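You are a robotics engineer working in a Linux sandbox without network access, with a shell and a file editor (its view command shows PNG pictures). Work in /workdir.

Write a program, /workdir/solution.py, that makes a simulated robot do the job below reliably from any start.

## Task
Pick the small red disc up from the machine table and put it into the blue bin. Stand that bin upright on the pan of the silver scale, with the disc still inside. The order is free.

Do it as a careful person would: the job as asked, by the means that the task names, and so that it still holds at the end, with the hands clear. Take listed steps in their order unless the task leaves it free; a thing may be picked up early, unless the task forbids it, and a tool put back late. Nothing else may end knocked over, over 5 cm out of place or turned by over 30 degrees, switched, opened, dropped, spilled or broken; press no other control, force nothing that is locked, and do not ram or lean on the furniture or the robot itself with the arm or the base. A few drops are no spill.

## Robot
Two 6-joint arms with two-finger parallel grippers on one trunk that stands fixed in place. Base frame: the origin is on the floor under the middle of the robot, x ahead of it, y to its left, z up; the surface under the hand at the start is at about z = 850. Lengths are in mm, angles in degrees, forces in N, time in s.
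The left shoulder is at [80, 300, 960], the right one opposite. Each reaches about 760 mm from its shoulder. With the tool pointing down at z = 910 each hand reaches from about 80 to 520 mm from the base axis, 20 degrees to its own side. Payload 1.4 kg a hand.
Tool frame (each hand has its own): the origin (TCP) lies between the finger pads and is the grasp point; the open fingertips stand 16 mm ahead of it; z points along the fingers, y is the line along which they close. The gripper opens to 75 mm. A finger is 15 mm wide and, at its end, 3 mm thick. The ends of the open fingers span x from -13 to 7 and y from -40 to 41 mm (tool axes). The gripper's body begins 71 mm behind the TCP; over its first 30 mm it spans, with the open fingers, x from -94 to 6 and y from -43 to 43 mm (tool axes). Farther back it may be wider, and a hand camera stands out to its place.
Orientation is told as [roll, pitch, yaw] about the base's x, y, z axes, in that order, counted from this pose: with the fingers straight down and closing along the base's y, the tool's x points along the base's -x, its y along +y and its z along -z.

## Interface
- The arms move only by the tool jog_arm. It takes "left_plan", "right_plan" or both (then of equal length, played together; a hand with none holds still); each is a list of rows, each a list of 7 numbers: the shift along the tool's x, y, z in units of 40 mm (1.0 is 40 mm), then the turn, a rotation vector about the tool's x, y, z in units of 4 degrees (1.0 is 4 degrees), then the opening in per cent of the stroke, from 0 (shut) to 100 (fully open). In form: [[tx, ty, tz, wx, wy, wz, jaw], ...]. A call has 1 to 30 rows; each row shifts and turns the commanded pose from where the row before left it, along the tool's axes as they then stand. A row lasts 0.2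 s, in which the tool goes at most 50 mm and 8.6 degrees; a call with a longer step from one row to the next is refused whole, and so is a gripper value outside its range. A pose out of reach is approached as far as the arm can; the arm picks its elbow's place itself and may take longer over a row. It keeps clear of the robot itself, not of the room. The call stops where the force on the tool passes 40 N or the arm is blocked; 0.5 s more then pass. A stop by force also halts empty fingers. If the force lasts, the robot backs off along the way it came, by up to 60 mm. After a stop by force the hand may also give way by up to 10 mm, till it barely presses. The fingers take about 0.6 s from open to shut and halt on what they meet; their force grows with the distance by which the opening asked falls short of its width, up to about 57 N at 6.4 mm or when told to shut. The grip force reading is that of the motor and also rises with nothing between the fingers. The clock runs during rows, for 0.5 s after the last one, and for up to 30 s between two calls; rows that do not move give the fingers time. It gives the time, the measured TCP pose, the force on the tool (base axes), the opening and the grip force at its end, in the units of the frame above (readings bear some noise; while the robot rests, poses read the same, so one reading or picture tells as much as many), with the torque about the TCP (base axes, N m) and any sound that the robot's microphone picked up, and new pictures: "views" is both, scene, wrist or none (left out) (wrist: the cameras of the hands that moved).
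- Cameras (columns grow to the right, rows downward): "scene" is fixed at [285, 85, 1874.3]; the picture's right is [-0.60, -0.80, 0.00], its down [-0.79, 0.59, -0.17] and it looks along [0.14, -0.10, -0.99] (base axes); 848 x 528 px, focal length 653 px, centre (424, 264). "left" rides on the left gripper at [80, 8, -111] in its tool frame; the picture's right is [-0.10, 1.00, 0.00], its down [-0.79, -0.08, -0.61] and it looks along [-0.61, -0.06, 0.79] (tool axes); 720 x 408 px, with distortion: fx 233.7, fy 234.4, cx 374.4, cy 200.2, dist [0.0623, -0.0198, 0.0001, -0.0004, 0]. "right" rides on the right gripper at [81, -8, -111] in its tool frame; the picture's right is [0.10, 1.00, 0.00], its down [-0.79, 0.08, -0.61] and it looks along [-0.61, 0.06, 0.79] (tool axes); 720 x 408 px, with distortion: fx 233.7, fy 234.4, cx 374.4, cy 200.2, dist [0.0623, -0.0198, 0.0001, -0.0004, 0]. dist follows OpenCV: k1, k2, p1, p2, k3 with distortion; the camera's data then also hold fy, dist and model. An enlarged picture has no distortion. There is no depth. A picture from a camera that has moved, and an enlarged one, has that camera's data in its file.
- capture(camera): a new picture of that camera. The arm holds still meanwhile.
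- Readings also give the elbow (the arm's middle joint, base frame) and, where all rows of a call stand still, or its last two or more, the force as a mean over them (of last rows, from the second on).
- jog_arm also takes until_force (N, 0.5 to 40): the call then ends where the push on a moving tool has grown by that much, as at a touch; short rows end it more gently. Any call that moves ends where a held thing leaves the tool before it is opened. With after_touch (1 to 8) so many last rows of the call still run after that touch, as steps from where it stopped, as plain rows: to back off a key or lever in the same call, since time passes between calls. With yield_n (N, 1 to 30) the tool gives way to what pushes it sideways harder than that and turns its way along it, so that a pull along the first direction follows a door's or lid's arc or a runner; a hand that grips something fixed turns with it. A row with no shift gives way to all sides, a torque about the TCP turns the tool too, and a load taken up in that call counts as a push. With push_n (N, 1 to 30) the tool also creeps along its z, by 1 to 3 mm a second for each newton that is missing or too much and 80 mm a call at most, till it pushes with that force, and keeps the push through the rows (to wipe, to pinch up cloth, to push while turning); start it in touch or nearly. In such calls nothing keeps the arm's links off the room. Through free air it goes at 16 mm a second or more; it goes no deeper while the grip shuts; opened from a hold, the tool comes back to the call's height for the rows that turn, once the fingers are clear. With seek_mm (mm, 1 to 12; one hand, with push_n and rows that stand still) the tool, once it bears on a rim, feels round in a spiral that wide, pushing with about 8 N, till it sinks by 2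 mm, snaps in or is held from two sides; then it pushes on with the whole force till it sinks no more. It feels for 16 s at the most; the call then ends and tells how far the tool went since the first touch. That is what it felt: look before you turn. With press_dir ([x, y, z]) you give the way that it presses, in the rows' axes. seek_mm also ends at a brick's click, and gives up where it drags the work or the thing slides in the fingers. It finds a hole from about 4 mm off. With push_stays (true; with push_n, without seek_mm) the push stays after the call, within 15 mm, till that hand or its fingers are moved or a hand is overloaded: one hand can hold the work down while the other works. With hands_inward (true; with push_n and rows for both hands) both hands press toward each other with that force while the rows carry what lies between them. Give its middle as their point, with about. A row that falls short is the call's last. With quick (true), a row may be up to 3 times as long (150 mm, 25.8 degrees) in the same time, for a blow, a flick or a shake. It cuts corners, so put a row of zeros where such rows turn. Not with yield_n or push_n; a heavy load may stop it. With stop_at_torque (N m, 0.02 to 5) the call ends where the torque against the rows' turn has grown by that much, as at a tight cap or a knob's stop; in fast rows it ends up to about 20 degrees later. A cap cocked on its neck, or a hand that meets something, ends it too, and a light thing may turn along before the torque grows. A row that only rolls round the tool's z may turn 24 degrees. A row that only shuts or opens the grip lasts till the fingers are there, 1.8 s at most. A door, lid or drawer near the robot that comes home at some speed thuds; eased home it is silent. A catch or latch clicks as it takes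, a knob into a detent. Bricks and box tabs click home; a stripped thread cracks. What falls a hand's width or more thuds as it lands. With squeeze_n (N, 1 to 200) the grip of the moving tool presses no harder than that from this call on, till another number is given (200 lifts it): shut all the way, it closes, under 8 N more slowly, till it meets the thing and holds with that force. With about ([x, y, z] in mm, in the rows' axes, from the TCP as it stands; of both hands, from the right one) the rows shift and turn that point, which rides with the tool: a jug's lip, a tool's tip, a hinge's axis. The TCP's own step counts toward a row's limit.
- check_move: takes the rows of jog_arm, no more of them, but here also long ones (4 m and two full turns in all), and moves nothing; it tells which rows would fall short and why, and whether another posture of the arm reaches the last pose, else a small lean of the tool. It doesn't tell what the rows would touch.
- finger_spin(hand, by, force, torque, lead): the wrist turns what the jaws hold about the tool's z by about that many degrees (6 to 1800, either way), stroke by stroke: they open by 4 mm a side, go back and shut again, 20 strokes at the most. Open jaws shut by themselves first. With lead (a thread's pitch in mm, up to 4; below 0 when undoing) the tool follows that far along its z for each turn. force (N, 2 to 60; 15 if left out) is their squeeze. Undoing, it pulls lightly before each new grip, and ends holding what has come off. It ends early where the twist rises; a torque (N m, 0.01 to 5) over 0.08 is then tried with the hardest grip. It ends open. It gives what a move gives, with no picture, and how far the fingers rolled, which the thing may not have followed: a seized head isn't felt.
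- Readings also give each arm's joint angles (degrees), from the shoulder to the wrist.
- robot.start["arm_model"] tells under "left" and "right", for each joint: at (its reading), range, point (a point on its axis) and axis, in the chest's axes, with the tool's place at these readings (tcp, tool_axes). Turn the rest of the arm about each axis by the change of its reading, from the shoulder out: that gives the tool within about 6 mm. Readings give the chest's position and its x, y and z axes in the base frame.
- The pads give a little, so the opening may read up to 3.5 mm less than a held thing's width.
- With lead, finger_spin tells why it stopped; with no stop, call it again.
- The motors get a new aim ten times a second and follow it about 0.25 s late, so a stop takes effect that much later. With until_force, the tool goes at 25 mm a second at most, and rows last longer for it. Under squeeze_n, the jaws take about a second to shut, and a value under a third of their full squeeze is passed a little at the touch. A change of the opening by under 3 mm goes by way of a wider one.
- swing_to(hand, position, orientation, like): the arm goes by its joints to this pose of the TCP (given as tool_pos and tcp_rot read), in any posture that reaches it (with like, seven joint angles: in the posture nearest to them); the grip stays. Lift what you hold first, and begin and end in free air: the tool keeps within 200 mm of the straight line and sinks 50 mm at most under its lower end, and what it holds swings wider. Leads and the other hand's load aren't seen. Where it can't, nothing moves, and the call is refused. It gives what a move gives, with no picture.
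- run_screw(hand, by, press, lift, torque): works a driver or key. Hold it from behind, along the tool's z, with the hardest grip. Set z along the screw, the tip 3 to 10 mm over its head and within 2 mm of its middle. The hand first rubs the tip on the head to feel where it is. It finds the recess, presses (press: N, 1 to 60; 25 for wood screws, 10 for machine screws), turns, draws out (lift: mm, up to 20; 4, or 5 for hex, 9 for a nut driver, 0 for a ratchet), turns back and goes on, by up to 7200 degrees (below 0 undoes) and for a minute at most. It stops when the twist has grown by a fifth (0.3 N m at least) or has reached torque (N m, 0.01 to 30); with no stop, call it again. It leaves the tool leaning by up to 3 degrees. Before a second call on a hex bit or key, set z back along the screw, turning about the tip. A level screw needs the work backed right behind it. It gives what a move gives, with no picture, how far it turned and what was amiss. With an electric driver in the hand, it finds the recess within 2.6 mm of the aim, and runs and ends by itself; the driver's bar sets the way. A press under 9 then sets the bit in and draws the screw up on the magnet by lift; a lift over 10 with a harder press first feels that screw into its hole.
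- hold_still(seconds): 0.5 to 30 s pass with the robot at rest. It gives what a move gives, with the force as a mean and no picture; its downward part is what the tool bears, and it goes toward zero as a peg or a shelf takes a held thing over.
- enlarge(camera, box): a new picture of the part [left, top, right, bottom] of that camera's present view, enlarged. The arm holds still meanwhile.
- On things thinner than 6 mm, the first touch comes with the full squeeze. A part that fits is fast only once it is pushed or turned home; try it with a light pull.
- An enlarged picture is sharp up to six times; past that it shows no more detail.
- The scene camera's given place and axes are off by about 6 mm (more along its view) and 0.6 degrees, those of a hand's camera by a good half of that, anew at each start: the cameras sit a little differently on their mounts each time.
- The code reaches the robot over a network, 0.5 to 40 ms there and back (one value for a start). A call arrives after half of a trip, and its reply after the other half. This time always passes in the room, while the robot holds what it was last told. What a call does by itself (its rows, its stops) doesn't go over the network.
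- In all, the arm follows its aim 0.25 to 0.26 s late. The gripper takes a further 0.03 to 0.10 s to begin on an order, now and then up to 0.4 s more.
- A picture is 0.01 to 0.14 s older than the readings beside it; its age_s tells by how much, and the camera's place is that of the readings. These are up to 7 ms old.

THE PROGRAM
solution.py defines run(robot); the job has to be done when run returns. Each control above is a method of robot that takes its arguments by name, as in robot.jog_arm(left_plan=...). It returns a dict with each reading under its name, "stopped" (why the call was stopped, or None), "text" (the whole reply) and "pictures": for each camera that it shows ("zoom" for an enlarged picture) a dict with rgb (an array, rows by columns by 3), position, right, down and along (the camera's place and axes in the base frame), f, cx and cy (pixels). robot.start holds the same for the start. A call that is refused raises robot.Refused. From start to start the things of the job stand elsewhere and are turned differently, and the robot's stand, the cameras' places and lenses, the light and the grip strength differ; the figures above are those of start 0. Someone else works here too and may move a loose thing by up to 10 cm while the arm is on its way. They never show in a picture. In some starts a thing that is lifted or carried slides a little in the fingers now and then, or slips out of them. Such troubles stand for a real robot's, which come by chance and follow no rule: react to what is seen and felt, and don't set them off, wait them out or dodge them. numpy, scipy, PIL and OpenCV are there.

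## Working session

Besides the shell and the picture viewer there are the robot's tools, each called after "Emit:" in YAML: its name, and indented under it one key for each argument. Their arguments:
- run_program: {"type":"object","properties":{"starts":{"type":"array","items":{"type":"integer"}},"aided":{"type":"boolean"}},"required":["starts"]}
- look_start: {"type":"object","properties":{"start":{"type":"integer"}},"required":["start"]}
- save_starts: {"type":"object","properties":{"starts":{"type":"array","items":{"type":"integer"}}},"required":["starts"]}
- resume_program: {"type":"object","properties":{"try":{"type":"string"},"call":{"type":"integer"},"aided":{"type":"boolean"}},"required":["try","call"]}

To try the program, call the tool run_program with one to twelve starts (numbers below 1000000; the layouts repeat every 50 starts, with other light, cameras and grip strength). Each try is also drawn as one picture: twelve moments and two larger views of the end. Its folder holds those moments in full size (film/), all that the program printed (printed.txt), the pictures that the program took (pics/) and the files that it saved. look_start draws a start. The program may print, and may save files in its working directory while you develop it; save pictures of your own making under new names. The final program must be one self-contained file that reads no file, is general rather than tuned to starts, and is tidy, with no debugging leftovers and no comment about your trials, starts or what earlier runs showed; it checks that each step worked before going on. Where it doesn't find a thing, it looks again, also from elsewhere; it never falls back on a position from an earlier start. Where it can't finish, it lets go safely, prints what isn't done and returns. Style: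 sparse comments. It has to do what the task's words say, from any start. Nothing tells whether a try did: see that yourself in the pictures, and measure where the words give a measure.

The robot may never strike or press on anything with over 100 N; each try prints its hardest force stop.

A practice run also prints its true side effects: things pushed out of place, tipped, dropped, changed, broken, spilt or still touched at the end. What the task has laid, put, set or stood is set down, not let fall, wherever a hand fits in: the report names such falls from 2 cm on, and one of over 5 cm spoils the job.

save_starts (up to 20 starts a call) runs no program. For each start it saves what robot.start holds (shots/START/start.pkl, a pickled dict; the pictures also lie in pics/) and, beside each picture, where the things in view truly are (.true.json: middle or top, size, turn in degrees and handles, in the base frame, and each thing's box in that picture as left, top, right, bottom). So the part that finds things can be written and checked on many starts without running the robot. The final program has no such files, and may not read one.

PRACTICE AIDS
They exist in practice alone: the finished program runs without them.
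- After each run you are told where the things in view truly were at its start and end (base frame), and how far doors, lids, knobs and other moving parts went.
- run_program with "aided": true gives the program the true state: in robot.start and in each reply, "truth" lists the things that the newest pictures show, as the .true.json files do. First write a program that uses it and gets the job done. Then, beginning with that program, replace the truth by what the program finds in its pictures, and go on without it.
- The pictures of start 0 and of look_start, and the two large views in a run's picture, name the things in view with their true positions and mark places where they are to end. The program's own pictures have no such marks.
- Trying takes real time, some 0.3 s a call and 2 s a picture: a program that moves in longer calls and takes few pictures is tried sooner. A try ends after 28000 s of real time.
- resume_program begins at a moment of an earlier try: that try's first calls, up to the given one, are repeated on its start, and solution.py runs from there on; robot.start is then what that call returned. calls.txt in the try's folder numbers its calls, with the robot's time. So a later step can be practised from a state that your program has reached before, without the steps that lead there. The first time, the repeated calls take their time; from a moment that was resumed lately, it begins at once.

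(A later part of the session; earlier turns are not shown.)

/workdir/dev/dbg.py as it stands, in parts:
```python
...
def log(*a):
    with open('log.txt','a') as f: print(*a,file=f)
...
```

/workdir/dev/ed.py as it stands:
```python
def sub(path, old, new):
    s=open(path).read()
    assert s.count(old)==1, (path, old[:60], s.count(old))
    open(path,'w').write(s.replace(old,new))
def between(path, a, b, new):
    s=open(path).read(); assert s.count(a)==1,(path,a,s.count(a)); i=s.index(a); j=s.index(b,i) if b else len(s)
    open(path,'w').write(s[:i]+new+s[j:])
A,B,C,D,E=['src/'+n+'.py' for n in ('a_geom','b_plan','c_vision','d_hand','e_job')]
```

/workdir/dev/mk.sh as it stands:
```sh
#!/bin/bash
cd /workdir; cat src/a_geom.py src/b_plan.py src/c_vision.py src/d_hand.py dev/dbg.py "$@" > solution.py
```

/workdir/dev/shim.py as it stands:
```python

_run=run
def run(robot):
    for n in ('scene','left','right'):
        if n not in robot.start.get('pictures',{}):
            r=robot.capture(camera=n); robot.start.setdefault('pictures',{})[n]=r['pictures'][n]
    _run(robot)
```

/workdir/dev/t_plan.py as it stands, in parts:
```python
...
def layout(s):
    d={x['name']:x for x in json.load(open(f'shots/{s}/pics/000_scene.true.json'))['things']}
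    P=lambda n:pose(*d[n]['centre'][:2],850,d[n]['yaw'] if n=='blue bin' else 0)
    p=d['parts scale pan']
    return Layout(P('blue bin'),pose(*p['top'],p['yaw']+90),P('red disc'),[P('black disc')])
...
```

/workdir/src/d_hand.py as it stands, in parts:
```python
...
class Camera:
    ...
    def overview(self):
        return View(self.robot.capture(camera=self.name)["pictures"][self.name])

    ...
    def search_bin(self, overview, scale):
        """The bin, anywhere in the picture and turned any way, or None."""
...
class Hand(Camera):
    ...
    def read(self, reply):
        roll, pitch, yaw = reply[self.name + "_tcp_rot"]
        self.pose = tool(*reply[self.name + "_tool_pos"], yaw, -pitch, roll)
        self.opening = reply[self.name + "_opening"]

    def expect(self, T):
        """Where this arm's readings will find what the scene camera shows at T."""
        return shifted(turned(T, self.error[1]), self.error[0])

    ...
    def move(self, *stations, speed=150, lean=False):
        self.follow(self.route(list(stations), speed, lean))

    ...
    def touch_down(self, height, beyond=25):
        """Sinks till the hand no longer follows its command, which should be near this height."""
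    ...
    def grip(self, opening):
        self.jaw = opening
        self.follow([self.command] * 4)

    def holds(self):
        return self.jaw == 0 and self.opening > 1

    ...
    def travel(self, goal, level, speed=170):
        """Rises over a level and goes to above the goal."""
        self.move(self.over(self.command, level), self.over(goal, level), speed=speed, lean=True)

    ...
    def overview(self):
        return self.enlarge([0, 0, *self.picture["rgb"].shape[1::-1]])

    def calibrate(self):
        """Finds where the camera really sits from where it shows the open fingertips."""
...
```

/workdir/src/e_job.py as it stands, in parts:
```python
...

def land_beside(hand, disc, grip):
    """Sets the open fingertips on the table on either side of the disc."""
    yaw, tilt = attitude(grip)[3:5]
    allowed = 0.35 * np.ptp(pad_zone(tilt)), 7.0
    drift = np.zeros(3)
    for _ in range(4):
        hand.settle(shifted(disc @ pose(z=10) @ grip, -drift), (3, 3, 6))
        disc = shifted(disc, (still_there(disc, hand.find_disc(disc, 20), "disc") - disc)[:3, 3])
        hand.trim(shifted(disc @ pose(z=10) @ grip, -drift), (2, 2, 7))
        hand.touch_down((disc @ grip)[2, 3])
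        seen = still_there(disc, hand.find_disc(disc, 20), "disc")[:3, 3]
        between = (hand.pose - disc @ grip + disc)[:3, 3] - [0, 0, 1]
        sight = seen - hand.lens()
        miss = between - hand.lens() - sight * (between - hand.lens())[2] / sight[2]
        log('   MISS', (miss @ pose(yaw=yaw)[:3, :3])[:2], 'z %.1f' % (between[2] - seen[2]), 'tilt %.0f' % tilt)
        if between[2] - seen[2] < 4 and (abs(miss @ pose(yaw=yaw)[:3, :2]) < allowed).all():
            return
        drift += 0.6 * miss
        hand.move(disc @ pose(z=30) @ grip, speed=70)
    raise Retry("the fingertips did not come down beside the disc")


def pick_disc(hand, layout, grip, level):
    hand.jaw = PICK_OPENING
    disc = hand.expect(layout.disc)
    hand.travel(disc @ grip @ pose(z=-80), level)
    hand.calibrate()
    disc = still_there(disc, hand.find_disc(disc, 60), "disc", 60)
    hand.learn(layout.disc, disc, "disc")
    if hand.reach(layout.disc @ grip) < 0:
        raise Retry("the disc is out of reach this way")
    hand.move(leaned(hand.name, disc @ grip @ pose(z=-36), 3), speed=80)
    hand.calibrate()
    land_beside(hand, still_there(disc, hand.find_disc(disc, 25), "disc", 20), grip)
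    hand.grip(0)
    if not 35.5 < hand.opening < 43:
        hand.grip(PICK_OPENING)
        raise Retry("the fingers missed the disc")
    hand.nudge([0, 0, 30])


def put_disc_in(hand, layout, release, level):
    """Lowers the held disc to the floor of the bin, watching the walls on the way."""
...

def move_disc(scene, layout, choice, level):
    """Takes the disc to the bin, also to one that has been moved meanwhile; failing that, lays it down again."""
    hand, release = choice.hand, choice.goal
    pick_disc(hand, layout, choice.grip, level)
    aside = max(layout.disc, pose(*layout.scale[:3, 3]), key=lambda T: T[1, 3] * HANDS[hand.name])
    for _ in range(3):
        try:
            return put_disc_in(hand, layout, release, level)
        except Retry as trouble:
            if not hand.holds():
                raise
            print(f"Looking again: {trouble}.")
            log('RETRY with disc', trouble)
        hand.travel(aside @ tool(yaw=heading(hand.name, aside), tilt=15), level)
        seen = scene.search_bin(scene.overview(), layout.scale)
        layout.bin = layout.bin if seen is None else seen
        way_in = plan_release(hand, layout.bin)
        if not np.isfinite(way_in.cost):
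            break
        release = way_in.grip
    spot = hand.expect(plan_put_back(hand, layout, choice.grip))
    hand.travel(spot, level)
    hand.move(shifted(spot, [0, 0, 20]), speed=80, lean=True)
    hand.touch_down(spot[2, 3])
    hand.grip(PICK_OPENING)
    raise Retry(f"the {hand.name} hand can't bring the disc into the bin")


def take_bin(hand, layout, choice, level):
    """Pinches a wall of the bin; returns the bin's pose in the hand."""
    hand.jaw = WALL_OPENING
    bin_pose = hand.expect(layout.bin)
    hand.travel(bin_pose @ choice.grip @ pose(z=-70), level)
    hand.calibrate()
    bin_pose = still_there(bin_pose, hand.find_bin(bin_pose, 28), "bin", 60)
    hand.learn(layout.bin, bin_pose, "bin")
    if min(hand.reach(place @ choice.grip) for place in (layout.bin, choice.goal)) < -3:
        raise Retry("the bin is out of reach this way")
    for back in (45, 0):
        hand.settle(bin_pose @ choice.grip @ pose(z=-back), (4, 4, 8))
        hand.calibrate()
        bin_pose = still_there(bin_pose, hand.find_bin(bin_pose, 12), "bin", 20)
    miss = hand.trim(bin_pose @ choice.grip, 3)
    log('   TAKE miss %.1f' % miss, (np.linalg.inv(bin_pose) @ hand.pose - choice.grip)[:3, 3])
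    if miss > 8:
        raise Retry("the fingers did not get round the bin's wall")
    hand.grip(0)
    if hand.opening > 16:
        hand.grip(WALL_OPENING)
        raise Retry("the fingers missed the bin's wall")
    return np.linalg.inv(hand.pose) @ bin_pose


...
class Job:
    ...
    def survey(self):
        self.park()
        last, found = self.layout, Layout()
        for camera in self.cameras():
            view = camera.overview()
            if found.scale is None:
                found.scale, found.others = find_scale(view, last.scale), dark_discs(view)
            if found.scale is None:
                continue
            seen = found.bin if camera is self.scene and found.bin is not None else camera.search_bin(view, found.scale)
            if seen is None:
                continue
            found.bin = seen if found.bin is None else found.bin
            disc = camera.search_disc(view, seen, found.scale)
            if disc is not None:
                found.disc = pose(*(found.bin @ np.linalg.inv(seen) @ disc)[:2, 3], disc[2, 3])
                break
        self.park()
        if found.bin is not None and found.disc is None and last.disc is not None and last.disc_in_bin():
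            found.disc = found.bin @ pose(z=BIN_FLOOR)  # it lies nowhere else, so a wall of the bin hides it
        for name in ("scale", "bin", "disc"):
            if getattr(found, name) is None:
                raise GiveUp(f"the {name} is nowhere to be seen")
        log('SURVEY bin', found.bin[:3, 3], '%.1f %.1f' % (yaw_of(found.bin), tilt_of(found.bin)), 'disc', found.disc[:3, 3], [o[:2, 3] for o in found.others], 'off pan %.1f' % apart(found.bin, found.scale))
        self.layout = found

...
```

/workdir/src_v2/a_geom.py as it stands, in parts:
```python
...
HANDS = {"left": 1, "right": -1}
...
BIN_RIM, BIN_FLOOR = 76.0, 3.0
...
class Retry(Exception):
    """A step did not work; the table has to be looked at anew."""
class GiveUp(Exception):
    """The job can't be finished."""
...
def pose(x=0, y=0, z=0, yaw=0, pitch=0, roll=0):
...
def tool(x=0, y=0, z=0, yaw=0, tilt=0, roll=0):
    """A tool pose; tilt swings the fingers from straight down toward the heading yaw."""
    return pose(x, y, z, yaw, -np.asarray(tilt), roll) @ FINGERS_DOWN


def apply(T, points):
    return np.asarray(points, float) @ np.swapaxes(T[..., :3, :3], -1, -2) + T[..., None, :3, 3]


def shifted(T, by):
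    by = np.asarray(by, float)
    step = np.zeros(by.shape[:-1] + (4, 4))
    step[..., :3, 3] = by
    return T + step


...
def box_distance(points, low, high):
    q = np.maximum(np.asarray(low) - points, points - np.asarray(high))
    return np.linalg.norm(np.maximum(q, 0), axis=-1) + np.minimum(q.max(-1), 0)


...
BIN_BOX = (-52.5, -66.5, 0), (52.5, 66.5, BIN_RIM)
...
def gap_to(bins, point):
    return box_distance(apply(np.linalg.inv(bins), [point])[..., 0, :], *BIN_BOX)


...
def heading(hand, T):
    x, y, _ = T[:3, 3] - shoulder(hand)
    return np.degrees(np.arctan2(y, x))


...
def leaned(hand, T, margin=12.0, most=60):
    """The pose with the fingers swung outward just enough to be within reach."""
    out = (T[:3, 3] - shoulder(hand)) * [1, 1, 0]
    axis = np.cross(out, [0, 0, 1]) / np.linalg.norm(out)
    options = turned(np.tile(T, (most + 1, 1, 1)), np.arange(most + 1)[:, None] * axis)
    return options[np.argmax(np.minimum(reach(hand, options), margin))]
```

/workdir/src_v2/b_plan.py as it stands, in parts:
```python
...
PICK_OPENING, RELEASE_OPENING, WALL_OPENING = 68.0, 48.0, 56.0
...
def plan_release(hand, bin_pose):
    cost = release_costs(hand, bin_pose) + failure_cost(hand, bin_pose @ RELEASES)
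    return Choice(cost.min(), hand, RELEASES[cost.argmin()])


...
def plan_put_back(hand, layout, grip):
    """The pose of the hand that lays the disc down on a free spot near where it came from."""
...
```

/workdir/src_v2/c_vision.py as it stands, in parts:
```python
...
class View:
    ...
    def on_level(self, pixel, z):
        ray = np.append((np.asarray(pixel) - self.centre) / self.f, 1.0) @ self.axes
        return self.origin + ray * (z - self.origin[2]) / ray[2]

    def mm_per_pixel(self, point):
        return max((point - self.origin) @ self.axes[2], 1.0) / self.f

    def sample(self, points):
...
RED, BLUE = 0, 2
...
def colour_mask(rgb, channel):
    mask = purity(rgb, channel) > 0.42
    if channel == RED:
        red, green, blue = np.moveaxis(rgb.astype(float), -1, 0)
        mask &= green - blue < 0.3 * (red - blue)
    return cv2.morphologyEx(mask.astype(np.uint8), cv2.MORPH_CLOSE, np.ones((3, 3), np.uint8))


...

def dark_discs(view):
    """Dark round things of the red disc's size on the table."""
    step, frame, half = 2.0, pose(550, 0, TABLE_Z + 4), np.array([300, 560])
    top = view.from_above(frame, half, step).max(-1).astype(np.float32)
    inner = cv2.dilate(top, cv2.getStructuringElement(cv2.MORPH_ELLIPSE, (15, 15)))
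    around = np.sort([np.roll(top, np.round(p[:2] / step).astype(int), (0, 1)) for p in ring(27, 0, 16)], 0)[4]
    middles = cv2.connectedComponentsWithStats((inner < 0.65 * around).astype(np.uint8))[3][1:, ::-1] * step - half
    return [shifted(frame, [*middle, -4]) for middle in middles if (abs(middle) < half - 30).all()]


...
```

```bash
cd /workdir; for r in 011_start2 017_start19 019_start36 019_start30 020_start1; do echo == $r; grep -E -B7 -A0 "RETRY.*no longer" runs/$r/log.txt | tail -8 | sed -e 's/ F \[.*//' | cut -c1-150; done
```

```text
== 011_start2
   offset [12.1  3.9 -6.2] [ 0.2 -2.7 -1.6]
   right t 64.0 5 cmd [457.0  56.5 935.1 -13.3  42.6   1.0] err [-2.3  2.2  4.4 -0.2 -0.3  0.8] m35
lens right [-0.9  1.8  1.5]
bin right [500.6  96.9 842.9] [ 0.8 -4.1] -103.6 0.46 222
   right t 65.9 4 cmd [484.8  49.9 905.3 -15.3  43.8   2.4] err [-1.0  2.4  7.7 -0.7  0.1  1.4] m40
   right t 66.8 2 cmd [485.7  47.7 898.4 -15.3  43.8   2.4] err [-1.0  2.2  6.5 -0.7  0.1  1.2] m44
bin right [500.8  97.9 845.7] [ 2.1 -4.0] -103.0 0.32 173
RETRY the bin is no longer where it was
== 017_start19
bin left [523.6  83.9 846.5] [-1.5  3.1] 37.7 0.88 391 2
   left t 32.9 4 cmd [537.6  83.0 911.3  37.3  26.6   0.7] err [ 1.3 -2.5  3.0 -0.2  0.1 -0.7] m2
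   left t 33.9 2 cmd [536.5  85.3 908.5  37.3  26.6   0.7] err [-2.3 -1.5 -8.2 -0.9 -0.6  1.0] m5
   left t 34.8 2 cmd [539.6  84.6 918.4  37.3  26.6   0.7] err [-4.1 -0.7 -1.5 -0.6 -0.4  0.5] m-1
   left t 35.7 2 cmd [541.5  83.9 913.3  37.3  26.6   0.7] err [-0.9 -2.5  4.6  0.0  0.1 -0.8] m-1
   left t 36.6 2 cmd [538.9  85.3 907.3  37.3  26.6   0.7] err [-0.1 -3.4 -2.2 -0.2 -0.1 -0.3] m4
bin left [537.0  79.4 862.5] [-2.1  0.8] 38.4 0.86 418 2
RETRY with disc the bin is no longer where it was
== 019_start36
bin left [554.6  27.2 842.8] [1.4 4.8] 137.0 0.90 297 2
   offset [-2.3 13.4 -7.2] [ 1.4  4.8 -0.2]
   left t 83.8 4 cmd [576.2  31.5 945.5 -42.7  32.3   7.5] err [-0.4 -2.1  2.9  0.2  0.3 -0.2] m4
bin left [550.1  32.5 834.1] [2.3 6.3] 136.9 0.92 323 2
   left t 86.0 5 cmd [570.4  36.6 900.5 -42.0  26.7   6.0] err [-1.8 -1.9 -1.7  0.1 -0.3 -0.2] m4
   left t 86.9 2 cmd [572.0  38.3 902.0 -42.0  26.7   6.0] err [-1.5 -2.6 -3.3  0.1 -0.4 -0.2] m3
bin left [563.7  24.5 844.9] [0.8 4.9] 136.3 0.89 421 2
RETRY with disc the bin is no longer where it was
== 019_start30
disc left [484.0 244.8 852.0] [ 0.3 -2.0 -0.0] 0.99 111
   offset [5.7 2.7 2.0] [ 0.3 -2.0 -0.0]
   left t 16.9 6 cmd [468.8 246.8 903.5 -10.2  16.9   0.7] err [ 1.1 -0.6  5.8  0.1  0.7 -0.3] m80
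disc left [491.3 231.1 852.0] [-0.1 -2.4  0.0] 0.98 94
   left t 18.4 4 cmd [485.9 231.9 879.1 -10.1  17.4   0.3] err [-2.5  0.7  3.1 -0.2 -0.4 -0.0] m88
   left t 19.3 2 cmd [488.1 231.2 876.2 -10.1  17.4   0.3] err [-3.0  0.9  3.0 -0.2 -0.5 -0.0] m88
disc left [523.3 174.1 856.9] [-0.1 -2.0  0.0] 0.93 11
RETRY the disc is no longer where it was
== 020_start1
SURVEY bin [519.3  23.8 850.0] 105.1 0.0 disc [486.9 172.4 850.0] [array([530.2, 313.6])] off pan 198.5
STEP disc left 1.4 [482.6 172.4 867.3   0.0  15.0   0.0]
   left t 67.2 11 cmd [464.5 172.7 973.8   2.3  13.7  -0.8] err [-2.7 -1.0  1.7 -0.1  0.3 -0.3] m35
disc left [489.0 175.0 846.2] [-1.5  1.1  2.0] 0.98 105
   offset [ 2.1  2.5 -3.8] [-1.5  1.1  2.0]
   left t 69.1 6 cmd [476.3 175.8 898.5   2.4  13.9  -1.5] err [-0.0 -2.1  6.9  0.2  0.6 -0.0] m67
disc left [478.6 149.3 848.0] [-0.8  0.3  2.0] 0.99 105
RETRY the disc is no longer where it was
```

```bash
cd /workdir; python - <<'EOF'
exec(open('/workdir/dev/ed.py').read())
sub(C,'''        ray = np.append((np.asarray(pixel) - self.centre) / self.f, 1.0) @ self.axes
        return self.origin + ray * (z - self.origin[2]) / ray[2]
''','''        ray = np.insert((np.asarray(pixel) - self.centre) / self.f, 2, 1.0, axis=-1) @ self.axes
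        return self.origin + ray * (z - self.origin[2]) / ray[..., 2:]
''')
sub(C,'''        return max((point - self.origin) @ self.axes[2], 1.0) / self.f
''','''        return np.maximum((point - self.origin) @ self.axes[2], 1.0) / self.f
''')
sub(C,'''def dark_discs(view):''','''def stray_blue(view, bin_pose, slack, spot):
    """The area of blue, in mm2, that shows around the spot and can't be the bin at this pose."""
    pixels = np.argwhere(colour_mask(view.rgb, BLUE))[::4, ::-1]
    sights = np.array([view.on_level(pixels, bin_pose[2, 3] + height) for height in np.linspace(0, BIN_RIM, 16)])
    stray = box_distance(apply(np.linalg.inv(bin_pose), sights), *BIN_BOX).min(0) > slack
    stray &= np.linalg.norm(sights[0] - spot[:3, 3], axis=1) < 200
    return 4 * np.sum(view.mm_per_pixel(sights[0][stray]) ** 2)


def dark_discs(view):''')
sub(E,'''def land_beside(''','''def check_way_down(scene, hand, layout):
    """Makes sure that the bin has not been moved toward the disc, under the hand."""
    areas = (stray_blue(scene.overview(), layout.bin, 12, layout.disc),
             stray_blue(hand.overview(), hand.expect(layout.bin), 22, hand.expect(layout.disc)))
    log('   STRAY', np.array(areas), 'gap %.0f' % gap_to(layout.bin, layout.disc[:3, 3]))
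    if max(areas) > 250:
        raise Retry("the bin is no longer where it was")


def land_beside(''')
sub(E,'def pick_disc(hand, layout, grip, level):','def pick_disc(scene, hand, layout, grip, level):')
sub(E,'''    hand.move(leaned(hand.name, disc @ grip @ pose(z=-36), 3), speed=80)
    hand.calibrate()
''','''    check_way_down(scene, hand, layout)
    hand.move(leaned(hand.name, disc @ grip @ pose(z=-36), 3), speed=80)
    hand.calibrate()
    check_way_down(scene, hand, layout)
''')
between(E,'def move_disc(','def take_bin(','''def find_bin_again(scene, hand, layout, level):
    """Looks for the bin with the hand out of the way, yet over the table."""
    for place in sorted([layout.disc, layout.scale, *layout.others], key=lambda T: -T[1, 3] * HANDS[hand.name]):
        hand.travel(tool(*place[:3, 3], heading(hand.name, place), 15), level)
        seen = scene.search_bin(scene.overview(), layout.scale)
        if seen is not None:
            return seen
    return None


def move_disc(scene, layout, choice, level):
    """Takes the disc to the bin, also to one that has been moved meanwhile; failing that, lays it down again."""
    hand, release = choice.hand, choice.goal
    pick_disc(scene, hand, layout, choice.grip, level)
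    for _ in range(3):
        try:
            return put_disc_in(hand, layout, release, level)
        except Retry as trouble:
            if not hand.holds():
                raise
            print(f"Looking again: {trouble}.")
            log('RETRY with disc', trouble)
        seen = find_bin_again(scene, hand, layout, level)
        if seen is None:
            break
        layout.bin = seen
        way_in = plan_release(hand, layout.bin)
        if not np.isfinite(way_in.cost):
            break
        release = way_in.grip
    spot = hand.expect(plan_put_back(hand, layout, choice.grip))
    hand.travel(spot, level)
    hand.move(shifted(spot, [0, 0, 20]), speed=80, lean=True)
    hand.touch_down(spot[2, 3])
    hand.grip(PICK_OPENING)
    raise Retry(f"the {hand.name} hand can't bring the disc into the bin")


''')
sub(E,'''        for name in ("scale", "bin", "disc"):
            if getattr(found, name) is None:
                raise GiveUp(f"the {name} is nowhere to be seen")
''','''        for name, thing in (("scale", found.scale), ("upright bin", found.bin), ("red disc", found.disc)):
            if thing is None:
                raise GiveUp(f"no {name} is to be seen")
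''')
EOF
dev/mk.sh src/e_job.py dev/shim.py; python -c "import solution"
```

```text
(no output)
```

Emit:
resume_program:
  try: "020_start6"
  call: 5
  aided: true

```text
start 6: the program ran to its end; ended at 151 s after 107 calls; force stops 0; side effects: none; picture: runs/021_start6/film.png
truly, at the start (base frame, mm): red disc middle [504.0, -38.0, 852.0], turned -8.0 degrees; blue bin middle [435.0, -170.0, 889.0], turned -11.0 degrees; parts scale pan top [508.0, -349.0, 868.0], turned -90.0 degrees; black disc middle [450.0, 131.0, 852.0], turned -90.0 degrees; parts scale middle [490.0, -349.0, 859.0], turned -90.0 degrees; first cupboard door middle [309.0, 231.0, 470.0], turned to 0.0 degrees (shut 0.0, open 110.0); second cupboard door middle [309.0, -141.0, 470.0], turned to 0.0 degrees (shut 0.0, open 110.0)
truly, at the end (base frame, mm): red disc middle [522.0, -358.0, 873.0], turned -38.0 degrees; blue bin middle [508.0, -349.0, 907.0], turned 0.0 degrees; parts scale pan top [508.0, -349.0, 868.0], turned -90.0 degrees; parts scale tare button middle [404.0, -404.0, 869.0], slid to -0.0 (shut 0.0, open 2.0); parts scale middle [490.0, -349.0, 859.0], turned -90.0 degrees; black disc middle [450.0, 131.0, 852.0], turned -90.0 degrees
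truly, parts that move: first cupboard door turns from 0 (shut) to 110 (open) degrees: 0 at the start, 0 to 0 on the way, 0 at the end; second cupboard door turns from 0 (shut) to 110 (open) degrees: 0 at the start, 0 to 0 on the way, 0 at the end; parts scale tare button slides from 0 (shut) to 2 (open) mm: -0 at the start, -0 to -0 on the way, -0 at the end; bin drawer slides from 0 (shut) to 170 (open) mm: 0 at the start, 0 to 0 on the way, 0 at the end; suction pen button slides from 0 (shut) to 3 (open) mm: -0 at the start, -0 to -0 on the way, -0 at the end; top machine drawer slides from 0 (shut) to 360 (open) mm: 0 at the start, 0 to 0 on the way, 0 at the end
Looking again: the bin is no longer where it was.
Done: the bin stands on the pan of the scale with the disc inside.
```

```bash
cd /workdir; python dev/brief.py 021; grep -E "STRAY|SURVEY|STEP|RETRY|LINEUP" runs/021_start6/log.txt | cut -c1-150; grep -h LINEUP runs/020*/log.txt
```

```text
021_start6 | disc right 1.2 o24/3 R:the bin moved(bin 50 disc 0) bin right -1.3 o23/2 disc right 0.5 o25/1 m(10 2 z5) m(-5 -1 z-0) m(-3 -1 z-0) o23/1 | off 1 bin>=0.53 disc>=0.96 search>=0.76 F13 lens1
SURVEY bin [ 430.4 -194.1  850.0] -12.1 0.0 disc [500.3 -61.7 850.0] [array([447.9, 108.3])] off pan 192.8
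STEP disc right 1.2 [495.9 -60.1 867.4 -20.0  20.0  -0.0]
   STRAY [2291.9 1653.9] gap 78
RETRY the bin is no longer where it was
SURVEY bin [ 411.0 -147.5  850.0] -8.1 0.0 disc [500.2 -61.7 850.0] [array([447.9, 108.3])] off pan 243.2
STEP bin right -1.3 [ 363.9 -140.8  900.0   81.9   15.0    0.0]
   LINEUP [-1.1  3.3  0.0] z 3.8
SURVEY bin [ 502.0 -374.6  868.0] -0.3 0.0 disc [500.3 -61.7 850.0] [array([447.8, 108.2])] off pan 1.0
STEP disc right 0.5 [496.2 -64.0 867.4  30.0  20.0   0.0]
   STRAY [0.0 0.0] gap 247
   STRAY [0.0 0.0] gap 247
SURVEY bin [ 501.9 -374.3  868.0] -0.4 0.0 disc [ 515.1 -382.8  871.0] [array([447.9, 108.3])] off pan 0.8
   LINEUP [ -0.9 -10.6   0.0] z 0.2
   LINEUP [3.4 0.1 0.0] z 0.7
   LINEUP [-2.4 -0.3  0.0] z 1.2
   LINEUP [-4.5 -0.0  0.0] z -2.3
   LINEUP [-5.2  0.9  0.0] z 3.6
   LINEUP [7.1 3.6 0.0] z -3.7
   LINEUP [4.4 0.7 0.0] z -3.6
   LINEUP [ 2.8 -1.4 -0.0] z -2.7
   LINEUP [3.6 3.2 0.0] z 5.7
   LINEUP [ 2.8 -7.9  0.0] z 10.8
   LINEUP [  0.4 -12.3   0.0] z 0.6
   LINEUP [10.2  1.1  0.0] z 8.2
```

View /workdir/runs/021_start6/film.png

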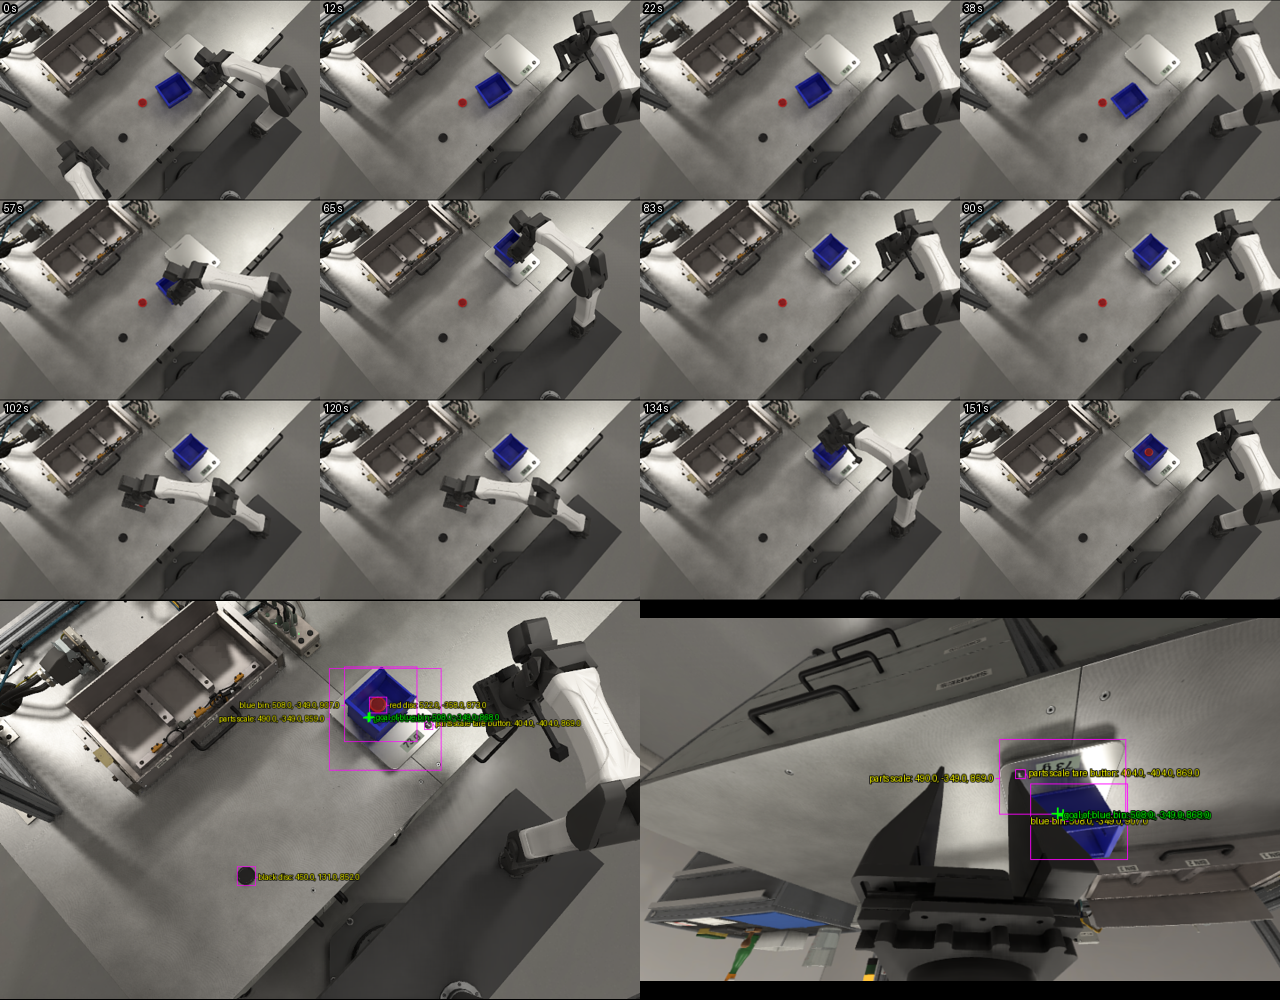

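Emit:
run_program:
  starts: [13,14,15,23,50,51,52,53,54,55,56,57]
  aided: true

```text
start 13: the program ran to its end; ended at 166 s after 116 calls; force stops 0; side effects: none; picture: runs/022_start13/film.png
truly, at the start (base frame, mm): red disc middle [524.0, 127.0, 852.0], turned 66.0 degrees; blue bin middle [642.0, 0.0, 889.0], turned -90.0 degrees; parts scale pan top [659.0, -210.0, 868.0], turned -90.0 degrees; parts scale tare button middle [555.0, -265.0, 869.0], slid to -0.0 (shut 0.0, open 2.0); black disc middle [601.0, 270.0, 852.0], turned -90.0 degrees; parts scale middle [641.0, -210.0, 859.0], turned -90.0 degrees
truly, at the end (base frame, mm): red disc middle [670.0, -204.0, 873.0], turned 55.0 degrees; blue bin middle [667.0, -207.0, 907.0], turned -90.0 degrees; parts scale pan top [659.0, -210.0, 868.0], turned -90.0 degrees; parts scale tare button middle [555.0, -265.0, 869.0], slid to -0.0 (shut 0.0, open 2.0); black disc middle [601.0, 270.0, 852.0], turned -90.0 degrees
truly, parts that move: parts scale tare button slides from 0 (shut) to 2 (open) mm: -0 at the start, -0 to -0 on the way, -0 at the end; bin drawer slides from 0 (shut) to 170 (open) mm: 0 at the start, 0 to 0 on the way, 0 at the end
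Done: the bin stands on the pan of the scale with the disc inside.

start 14: the program ran to its end; ended at 106 s after 76 calls; force stops 0; side effects: none; picture: runs/022_start14/film.png
truly, at the start (base frame, mm): red disc middle [473.0, 206.0, 852.0], turned -53.0 degrees; blue bin middle [448.0, 26.0, 889.0], turned -150.0 degrees; parts scale pan top [508.0, -169.0, 868.0], turned -90.0 degrees; black disc middle [450.0, 311.0, 852.0], turned -90.0 degrees; parts scale tare button middle [404.0, -224.0, 869.0], slid to -0.0 (shut 0.0, open 2.0); parts scale middle [490.0, -169.0, 859.0], turned -90.0 degrees; second cupboard door middle [309.0, -241.0, 470.0], turned to 0.0 degrees (shut 0.0, open 110.0)
truly, at the end (base frame, mm): red disc middle [529.0, -163.0, 873.0], turned -41.0 degrees; blue bin middle [515.0, -170.0, 907.0], turned 180.0 degrees; parts scale pan top [508.0, -169.0, 868.0], turned -90.0 degrees; black disc middle [450.0, 311.0, 852.0], turned -90.0 degrees; parts scale tare button middle [404.0, -224.0, 869.0], slid to -0.0 (shut 0.0, open 2.0); parts scale middle [490.0, -169.0, 859.0], turned -90.0 degrees
truly, parts that move: parts scale tare button slides from 0 (shut) to 2 (open) mm: -0 at the start, -0 to -0 on the way, -0 at the end; second cupboard door turns from 0 (shut) to 110 (open) degrees: 0 at the start, 0 to 0 on the way, 0 at the end; first cupboard door turns from 0 (shut) to 110 (open) degrees: 0 at the start, 0 to 0 on the way, 0 at the end; bin drawer slides from 0 (shut) to 170 (open) mm: 0 at the start, 0 to 0 on the way, 0 at the end
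Done: the bin stands on the pan of the scale with the disc inside.

start 15: the program ran to its end; ended at 125 s after 90 calls; force stops 0; side effects: none; picture: runs/022_start15/film.png
truly, at the start (base frame, mm): red disc middle [470.0, 139.0, 852.0], turned 128.0 degrees; blue bin middle [477.0, 14.0, 889.0], turned -61.0 degrees; parts scale pan top [597.0, -210.0, 868.0], turned -90.0 degrees; parts scale tare button middle [493.0, -265.0, 869.0], slid to -0.0 (shut 0.0, open 2.0); black disc middle [539.0, 270.0, 852.0], turned -90.0 degrees; parts scale middle [579.0, -210.0, 859.0], turned -90.0 degrees; first cupboard door middle [359.0, 231.0, 470.0], turned to 0.0 degrees (shut 0.0, open 110.0); second cupboard door middle [359.0, -141.0, 470.0], turned to 0.0 degrees (shut 0.0, open 110.0)
truly, at the end (base frame, mm): red disc middle [586.0, -217.0, 873.0], turned 99.0 degrees; blue bin middle [595.0, -208.0, 907.0], turned -89.0 degrees; parts scale pan top [597.0, -210.0, 868.0], turned -90.0 degrees; parts scale tare button middle [493.0, -265.0, 869.0], slid to -0.0 (shut 0.0, open 2.0); black disc middle [539.0, 270.0, 852.0], turned -90.0 degrees; parts scale middle [579.0, -210.0, 859.0], turned -90.0 degrees
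truly, parts that move: parts scale tare button slides from 0 (shut) to 2 (open) mm: -0 at the start, -0 to -0 on the way, -0 at the end; first cupboard door turns from 0 (shut) to 110 (open) degrees: 0 at the start, 0 to 0 on the way, 0 at the end; second cupboard door turns from 0 (shut) to 110 (open) degrees: 0 at the start, 0 to 0 on the way, 0 at the end; bin drawer slides from 0 (shut) to 170 (open) mm: 0 at the start, 0 to 0 on the way, 0 at the end
Done: the bin stands on the pan of the scale with the disc inside.

start 23: the program ran to its end; ended at 136 s after 100 calls; force stops 0; side effects: none; picture: runs/022_start23/film.png
truly, at the start (base frame, mm): red disc middle [495.0, 241.0, 852.0], turned 97.0 degrees; blue bin middle [521.0, 68.0, 889.0], turned 169.0 degrees; parts scale pan top [614.0, -110.0, 868.0], turned -90.0 degrees; black disc middle [556.0, 370.0, 852.0], turned -90.0 degrees; parts scale tare button middle [510.0, -165.0, 869.0], slid to -0.0 (shut 0.0, open 2.0); parts scale middle [596.0, -110.0, 859.0], turned -90.0 degrees; first cupboard door middle [309.0, 331.0, 470.0], turned to 0.0 degrees (shut 0.0, open 110.0)
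truly, at the end (base frame, mm): red disc middle [620.0, -116.0, 873.0], turned 29.0 degrees; blue bin middle [605.0, -104.0, 907.0], turned 106.0 degrees; parts scale pan top [614.0, -110.0, 868.0], turned -90.0 degrees; black disc middle [556.0, 370.0, 852.0], turned -90.0 degrees; parts scale tare button middle [510.0, -165.0, 869.0], slid to -0.0 (shut 0.0, open 2.0); top machine drawer middle [429.0, -645.0, 692.0], slid to 0.0 (shut 0.0, open 360.0)
truly, parts that move: parts scale tare button slides from 0 (shut) to 2 (open) mm: -0 at the start, -0 to -0 on the way, -0 at the end; first cupboard door turns from 0 (shut) to 110 (open) degrees: 0 at the start, 0 to 0 on the way, 0 at the end; bin drawer slides from 0 (shut) to 170 (open) mm: 0 at the start, 0 to 0 on the way, 0 at the end; top machine drawer slides from 0 (shut) to 360 (open) mm: 0 at the start, 0 to 0 on the way, 0 at the end
Done: the bin stands on the pan of the scale with the disc inside.

start 50: the program ran to its end; ended at 181 s after 126 calls; force stops 0; side effects: none; picture: runs/022_start50/film.png
truly, at the start (base frame, mm): red disc middle [510.0, 232.0, 852.0], turned 101.0 degrees; blue bin middle [514.0, -27.0, 889.0], turned 23.0 degrees; parts scale pan top [508.0, -235.0, 868.0], turned -90.0 degrees; black disc middle [450.0, 245.0, 852.0], turned -90.0 degrees; parts scale tare button middle [404.0, -290.0, 869.0], slid to -0.0 (shut 0.0, open 2.0); parts scale middle [490.0, -235.0, 859.0], turned -90.0 degrees; top machine drawer middle [429.0, -645.0, 692.0], slid to 0.0 (shut 0.0, open 360.0); first cupboard door middle [309.0, 331.0, 470.0], turned to 0.0 degrees (shut 0.0, open 110.0)
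truly, at the end (base frame, mm): red disc middle [525.0, -240.0, 873.0], turned 86.0 degrees; blue bin middle [507.0, -228.0, 907.0], turned 1.0 degrees; parts scale pan top [508.0, -235.0, 868.0], turned -90.0 degrees; parts scale tare button middle [404.0, -290.0, 869.0], slid to -0.0 (shut 0.0, open 2.0); black disc middle [450.0, 245.0, 852.0], turned -90.0 degrees; parts scale middle [490.0, -235.0, 859.0], turned -90.0 degrees; top machine drawer middle [429.0, -645.0, 692.0], slid to 0.0 (shut 0.0, open 360.0)
truly, parts that move: parts scale tare button slides from 0 (shut) to 2 (open) mm: -0 at the start, -0 to -0 on the way, -0 at the end; top machine drawer slides from 0 (shut) to 360 (open) mm: 0 at the start, 0 to 0 on the way, 0 at the end; first cupboard door turns from 0 (shut) to 110 (open) degrees: 0 at the start, 0 to 0 on the way, 0 at the end; bin drawer slides from 0 (shut) to 170 (open) mm: 0 at the start, 0 to 0 on the way, 0 at the end; second cupboard door turns from 0 (shut) to 110 (open) degrees: 0 at the start, 0 to 0 on the way, 0 at the end
Looking again: the disc is no longer where it was.
Done: the bin stands on the pan of the scale with the disc inside.

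start 51: the program ran to its end; ended at 169 s after 115 calls; force stops 0; side effects: none; picture: runs/022_start51/film.png
truly, at the start (base frame, mm): red disc middle [488.0, 175.0, 852.0], turned 3.0 degrees; blue bin middle [514.0, 30.0, 889.0], turned 51.0 degrees; parts scale pan top [590.0, -160.0, 868.0], turned -90.0 degrees; parts scale tare button middle [486.0, -215.0, 869.0], slid to -0.0 (shut 0.0, open 2.0); black disc middle [532.0, 320.0, 852.0], turned -90.0 degrees; parts scale middle [572.0, -160.0, 859.0], turned -90.0 degrees; first cupboard door middle [309.0, 281.0, 470.0], turned to 0.0 degrees (shut 0.0, open 110.0); top machine drawer middle [429.0, -695.0, 692.0], slid to 0.0 (shut 0.0, open 360.0)
truly, at the end (base frame, mm): red disc middle [595.0, -174.0, 873.0], turned -106.0 degrees; blue bin middle [587.0, -158.0, 907.0], turned 91.0 degrees; parts scale pan top [590.0, -160.0, 868.0], turned -90.0 degrees; black disc middle [532.0, 320.0, 852.0], turned -90.0 degrees; parts scale tare button middle [486.0, -215.0, 869.0], slid to -0.0 (shut 0.0, open 2.0); top machine drawer middle [429.0, -695.0, 692.0], slid to 0.0 (shut 0.0, open 360.0); parts scale middle [572.0, -160.0, 859.0], turned -90.0 degrees
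truly, parts that move: parts scale tare button slides from 0 (shut) to 2 (open) mm: -0 at the start, -0 to -0 on the way, -0 at the end; first cupboard door turns from 0 (shut) to 110 (open) degrees: 0 at the start, 0 to 0 on the way, 0 at the end; top machine drawer slides from 0 (shut) to 360 (open) mm: 0 at the start, 0 to 0 on the way, 0 at the end; bin drawer slides from 0 (shut) to 170 (open) mm: 0 at the start, 0 to 0 on the way, 0 at the end
Done: the bin stands on the pan of the scale with the disc inside.

start 52: the program ran to its end; ended at 124 s after 81 calls; force stops 0; side effects: none; picture: runs/022_start52/film.png
truly, at the start (base frame, mm): red disc middle [474.0, 226.0, 852.0], turned -108.0 degrees; blue bin middle [495.0, 102.0, 889.0], turned -101.0 degrees; parts scale pan top [508.0, -161.0, 868.0], turned -90.0 degrees; black disc middle [450.0, 319.0, 852.0], turned -90.0 degrees; parts scale tare button middle [404.0, -216.0, 869.0], slid to -0.0 (shut 0.0, open 2.0); parts scale middle [490.0, -161.0, 859.0], turned -90.0 degrees; second cupboard door middle [309.0, -191.0, 470.0], turned to 0.0 degrees (shut 0.0, open 110.0); first cupboard door middle [309.0, 181.0, 470.0], turned to 0.0 degrees (shut 0.0, open 110.0)
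truly, at the end (base frame, mm): red disc middle [503.0, -172.0, 873.0], turned -99.0 degrees; blue bin middle [512.0, -160.0, 907.0], turned -90.0 degrees; parts scale pan top [508.0, -161.0, 868.0], turned -90.0 degrees; black disc middle [450.0, 319.0, 852.0], turned -90.0 degrees; parts scale tare button middle [404.0, -216.0, 869.0], slid to -0.0 (shut 0.0, open 2.0); parts scale middle [490.0, -161.0, 859.0], turned -90.0 degrees
truly, parts that move: parts scale tare button slides from 0 (shut) to 2 (open) mm: -0 at the start, -0 to -0 on the way, -0 at the end; second cupboard door turns from 0 (shut) to 110 (open) degrees: 0 at the start, 0 to 0 on the way, 0 at the end; first cupboard door turns from 0 (shut) to 110 (open) degrees: 0 at the start, 0 to 0 on the way, 0 at the end; bin drawer slides from 0 (shut) to 170 (open) mm: 0 at the start, 0 to 0 on the way, 0 at the end
Done: the bin stands on the pan of the scale with the disc inside.

start 53: the program ran to its end; ended at 112 s after 84 calls; force stops 0; side effects: none; picture: runs/022_start53/film.png
truly, at the start (base frame, mm): red disc middle [632.0, 150.0, 852.0], turned -90.0 degrees; blue bin middle [534.0, 4.0, 889.0], turned -1.0 degrees; parts scale pan top [650.0, -210.0, 868.0], turned -90.0 degrees; parts scale tare button middle [546.0, -265.0, 869.0], slid to -0.0 (shut 0.0, open 2.0); black disc middle [592.0, 270.0, 852.0], turned -90.0 degrees; parts scale middle [632.0, -210.0, 859.0], turned -90.0 degrees
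truly, at the end (base frame, mm): red disc middle [642.0, -220.0, 873.0], turned -147.0 degrees; blue bin middle [655.0, -210.0, 907.0], turned -72.0 degrees; parts scale pan top [650.0, -210.0, 868.0], turned -90.0 degrees; parts scale tare button middle [546.0, -265.0, 869.0], slid to -0.0 (shut 0.0, open 2.0); black disc middle [592.0, 270.0, 852.0], turned -90.0 degrees; parts scale middle [632.0, -210.0, 859.0], turned -90.0 degrees
truly, parts that move: parts scale tare button slides from 0 (shut) to 2 (open) mm: -0 at the start, -0 to -0 on the way, -0 at the end; bin drawer slides from 0 (shut) to 170 (open) mm: 0 at the start, 0 to 0 on the way, 0 at the end
Done: the bin stands on the pan of the scale with the disc inside.

start 54: the program ran to its end; ended at 144 s after 100 calls; force stops 0; side effects: none; picture: runs/022_start54/film.png
truly, at the start (base frame, mm): red disc middle [383.0, 121.0, 852.0], turned 56.0 degrees; blue bin middle [500.0, -38.0, 889.0], turned 177.0 degrees; parts scale pan top [508.0, -262.0, 868.0], turned -90.0 degrees; parts scale tare button middle [404.0, -317.0, 869.0], slid to -0.0 (shut 0.0, open 2.0); black disc middle [450.0, 218.0, 852.0], turned -90.0 degrees; parts scale middle [490.0, -262.0, 859.0], turned -90.0 degrees; first cupboard door middle [309.0, 231.0, 470.0], turned to 0.0 degrees (shut 0.0, open 110.0); second cupboard door middle [309.0, -141.0, 470.0], turned to 0.0 degrees (shut 0.0, open 110.0)
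truly, at the end (base frame, mm): red disc middle [520.0, -269.0, 873.0], turned 124.0 degrees; blue bin middle [509.0, -263.0, 907.0], turned 180.0 degrees; parts scale pan top [508.0, -262.0, 868.0], turned -90.0 degrees; parts scale tare button middle [404.0, -317.0, 869.0], slid to -0.0 (shut 0.0, open 2.0); black disc middle [450.0, 218.0, 852.0], turned -90.0 degrees; parts scale middle [490.0, -262.0, 859.0], turned -90.0 degrees
truly, parts that move: parts scale tare button slides from 0 (shut) to 2 (open) mm: -0 at the start, -0 to -0 on the way, -0 at the end; first cupboard door turns from 0 (shut) to 110 (open) degrees: 0 at the start, 0 to 0 on the way, 0 at the end; second cupboard door turns from 0 (shut) to 110 (open) degrees: 0 at the start, 0 to 0 on the way, 0 at the end; bin drawer slides from 0 (shut) to 170 (open) mm: 0 at the start, 0 to 0 on the way, 0 at the end
Looking again: the disc is no longer where it was.
Done: the bin stands on the pan of the scale with the disc inside.

start 55: the program ran to its end; ended at 215 s after 123 calls; force stops 0; side effects: none; picture: runs/022_start55/film.png
truly, at the start (base frame, mm): red disc middle [497.0, 216.0, 852.0], turned 97.0 degrees; blue bin middle [516.0, -15.0, 889.0], turned -163.0 degrees; parts scale pan top [812.0, -93.0, 868.0], turned -45.0 degrees; black disc middle [431.0, 205.0, 852.0], turned -45.0 degrees; parts scale tare button middle [777.0, -206.0, 869.0], slid to -0.0 (shut 0.0, open 2.0); parts scale middle [799.0, -106.0, 859.0], turned -45.0 degrees
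truly, at the end (base frame, mm): red disc middle [803.0, -88.0, 873.0], turned 39.0 degrees; blue bin middle [803.0, -90.0, 907.0], turned -59.0 degrees; parts scale pan top [812.0, -93.0, 868.0], turned -45.0 degrees; black disc middle [431.0, 205.0, 852.0], turned -45.0 degrees
truly, parts that move: parts scale tare button slides from 0 (shut) to 2 (open) mm: -0 at the start, -0 to -0 on the way, -0 at the end; first cupboard door turns from 0 (shut) to 110 (open) degrees: 0 at the start, 0 to 0 on the way, 0 at the end; bin drawer slides from 0 (shut) to 170 (open) mm: 0 at the start, 0 to 0 on the way, 0 at the end
Looking again: the bin is no longer where it was.
Done: the bin stands on the pan of the scale with the disc inside.

start 56: the program ran to its end; ended at 98 s after 73 calls; force stops 0; side effects: none; picture: runs/022_start56/film.png
truly, at the start (base frame, mm): red disc middle [504.0, -38.0, 852.0], turned -8.0 degrees; blue bin middle [435.0, -170.0, 889.0], turned -11.0 degrees; parts scale pan top [508.0, -349.0, 868.0], turned -90.0 degrees; parts scale tare button middle [404.0, -404.0, 869.0], slid to -0.0 (shut 0.0, open 2.0); black disc middle [450.0, 131.0, 852.0], turned -90.0 degrees; parts scale middle [490.0, -349.0, 859.0], turned -90.0 degrees; first cupboard door middle [309.0, 231.0, 470.0], turned to 0.0 degrees (shut 0.0, open 110.0); second cupboard door middle [309.0, -141.0, 470.0], turned to 0.0 degrees (shut 0.0, open 110.0)
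truly, at the end (base frame, mm): red disc middle [517.0, -366.0, 873.0], turned -4.0 degrees; blue bin middle [508.0, -353.0, 907.0], turned -16.0 degrees; parts scale pan top [508.0, -349.0, 868.0], turned -90.0 degrees; parts scale tare button middle [404.0, -404.0, 869.0], slid to -0.0 (shut 0.0, open 2.0); parts scale middle [490.0, -349.0, 859.0], turned -90.0 degrees; black disc middle [450.0, 131.0, 852.0], turned -90.0 degrees
truly, parts that move: parts scale tare button slides from 0 (shut) to 2 (open) mm: -0 at the start, -0 to -0 on the way, -0 at the end; first cupboard door turns from 0 (shut) to 110 (open) degrees: 0 at the start, 0 to 0 on the way, 0 at the end; second cupboard door turns from 0 (shut) to 110 (open) degrees: 0 at the start, 0 to 0 on the way, 0 at the end; bin drawer slides from 0 (shut) to 170 (open) mm: 0 at the start, 0 to 0 on the way, 0 at the end
Done: the bin stands on the pan of the scale with the disc inside.

start 57: the program ran to its end; ended at 123 s after 80 calls; force stops 0; side effects: none; picture: runs/022_start57/film.png
truly, at the start (base frame, mm): red disc middle [582.0, 238.0, 852.0], turned 82.0 degrees; blue bin middle [510.0, 73.0, 889.0], turned -103.0 degrees; parts scale pan top [657.0, -160.0, 868.0], turned -90.0 degrees; parts scale tare button middle [553.0, -215.0, 869.0], slid to -0.0 (shut 0.0, open 2.0); black disc middle [599.0, 320.0, 852.0], turned -90.0 degrees; parts scale middle [639.0, -160.0, 859.0], turned -90.0 degrees; first cupboard door middle [359.0, 281.0, 470.0], turned to 0.0 degrees (shut 0.0, open 110.0); top machine drawer middle [479.0, -695.0, 692.0], slid to 0.0 (shut 0.0, open 360.0)
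truly, at the end (base frame, mm): red disc middle [651.0, -172.0, 873.0], turned 1.0 degrees; blue bin middle [660.0, -158.0, 907.0], turned -90.0 degrees; parts scale pan top [657.0, -160.0, 868.0], turned -90.0 degrees; black disc middle [599.0, 320.0, 852.0], turned -90.0 degrees; parts scale tare button middle [553.0, -215.0, 869.0], slid to -0.0 (shut 0.0, open 2.0); top machine drawer middle [479.0, -695.0, 692.0], slid to 0.0 (shut 0.0, open 360.0)
truly, parts that move: parts scale tare button slides from 0 (shut) to 2 (open) mm: -0 at the start, -0 to -0 on the way, -0 at the end; first cupboard door turns from 0 (shut) to 110 (open) degrees: 0 at the start, 0 to 0 on the way, 0 at the end; top machine drawer slides from 0 (shut) to 360 (open) mm: 0 at the start, 0 to 0 on the way, 0 at the end; bin drawer slides from 0 (shut) to 170 (open) mm: 0 at the start, 0 to 0 on the way, 0 at the end
Done: the bin stands on the pan of the scale with the disc inside.
```

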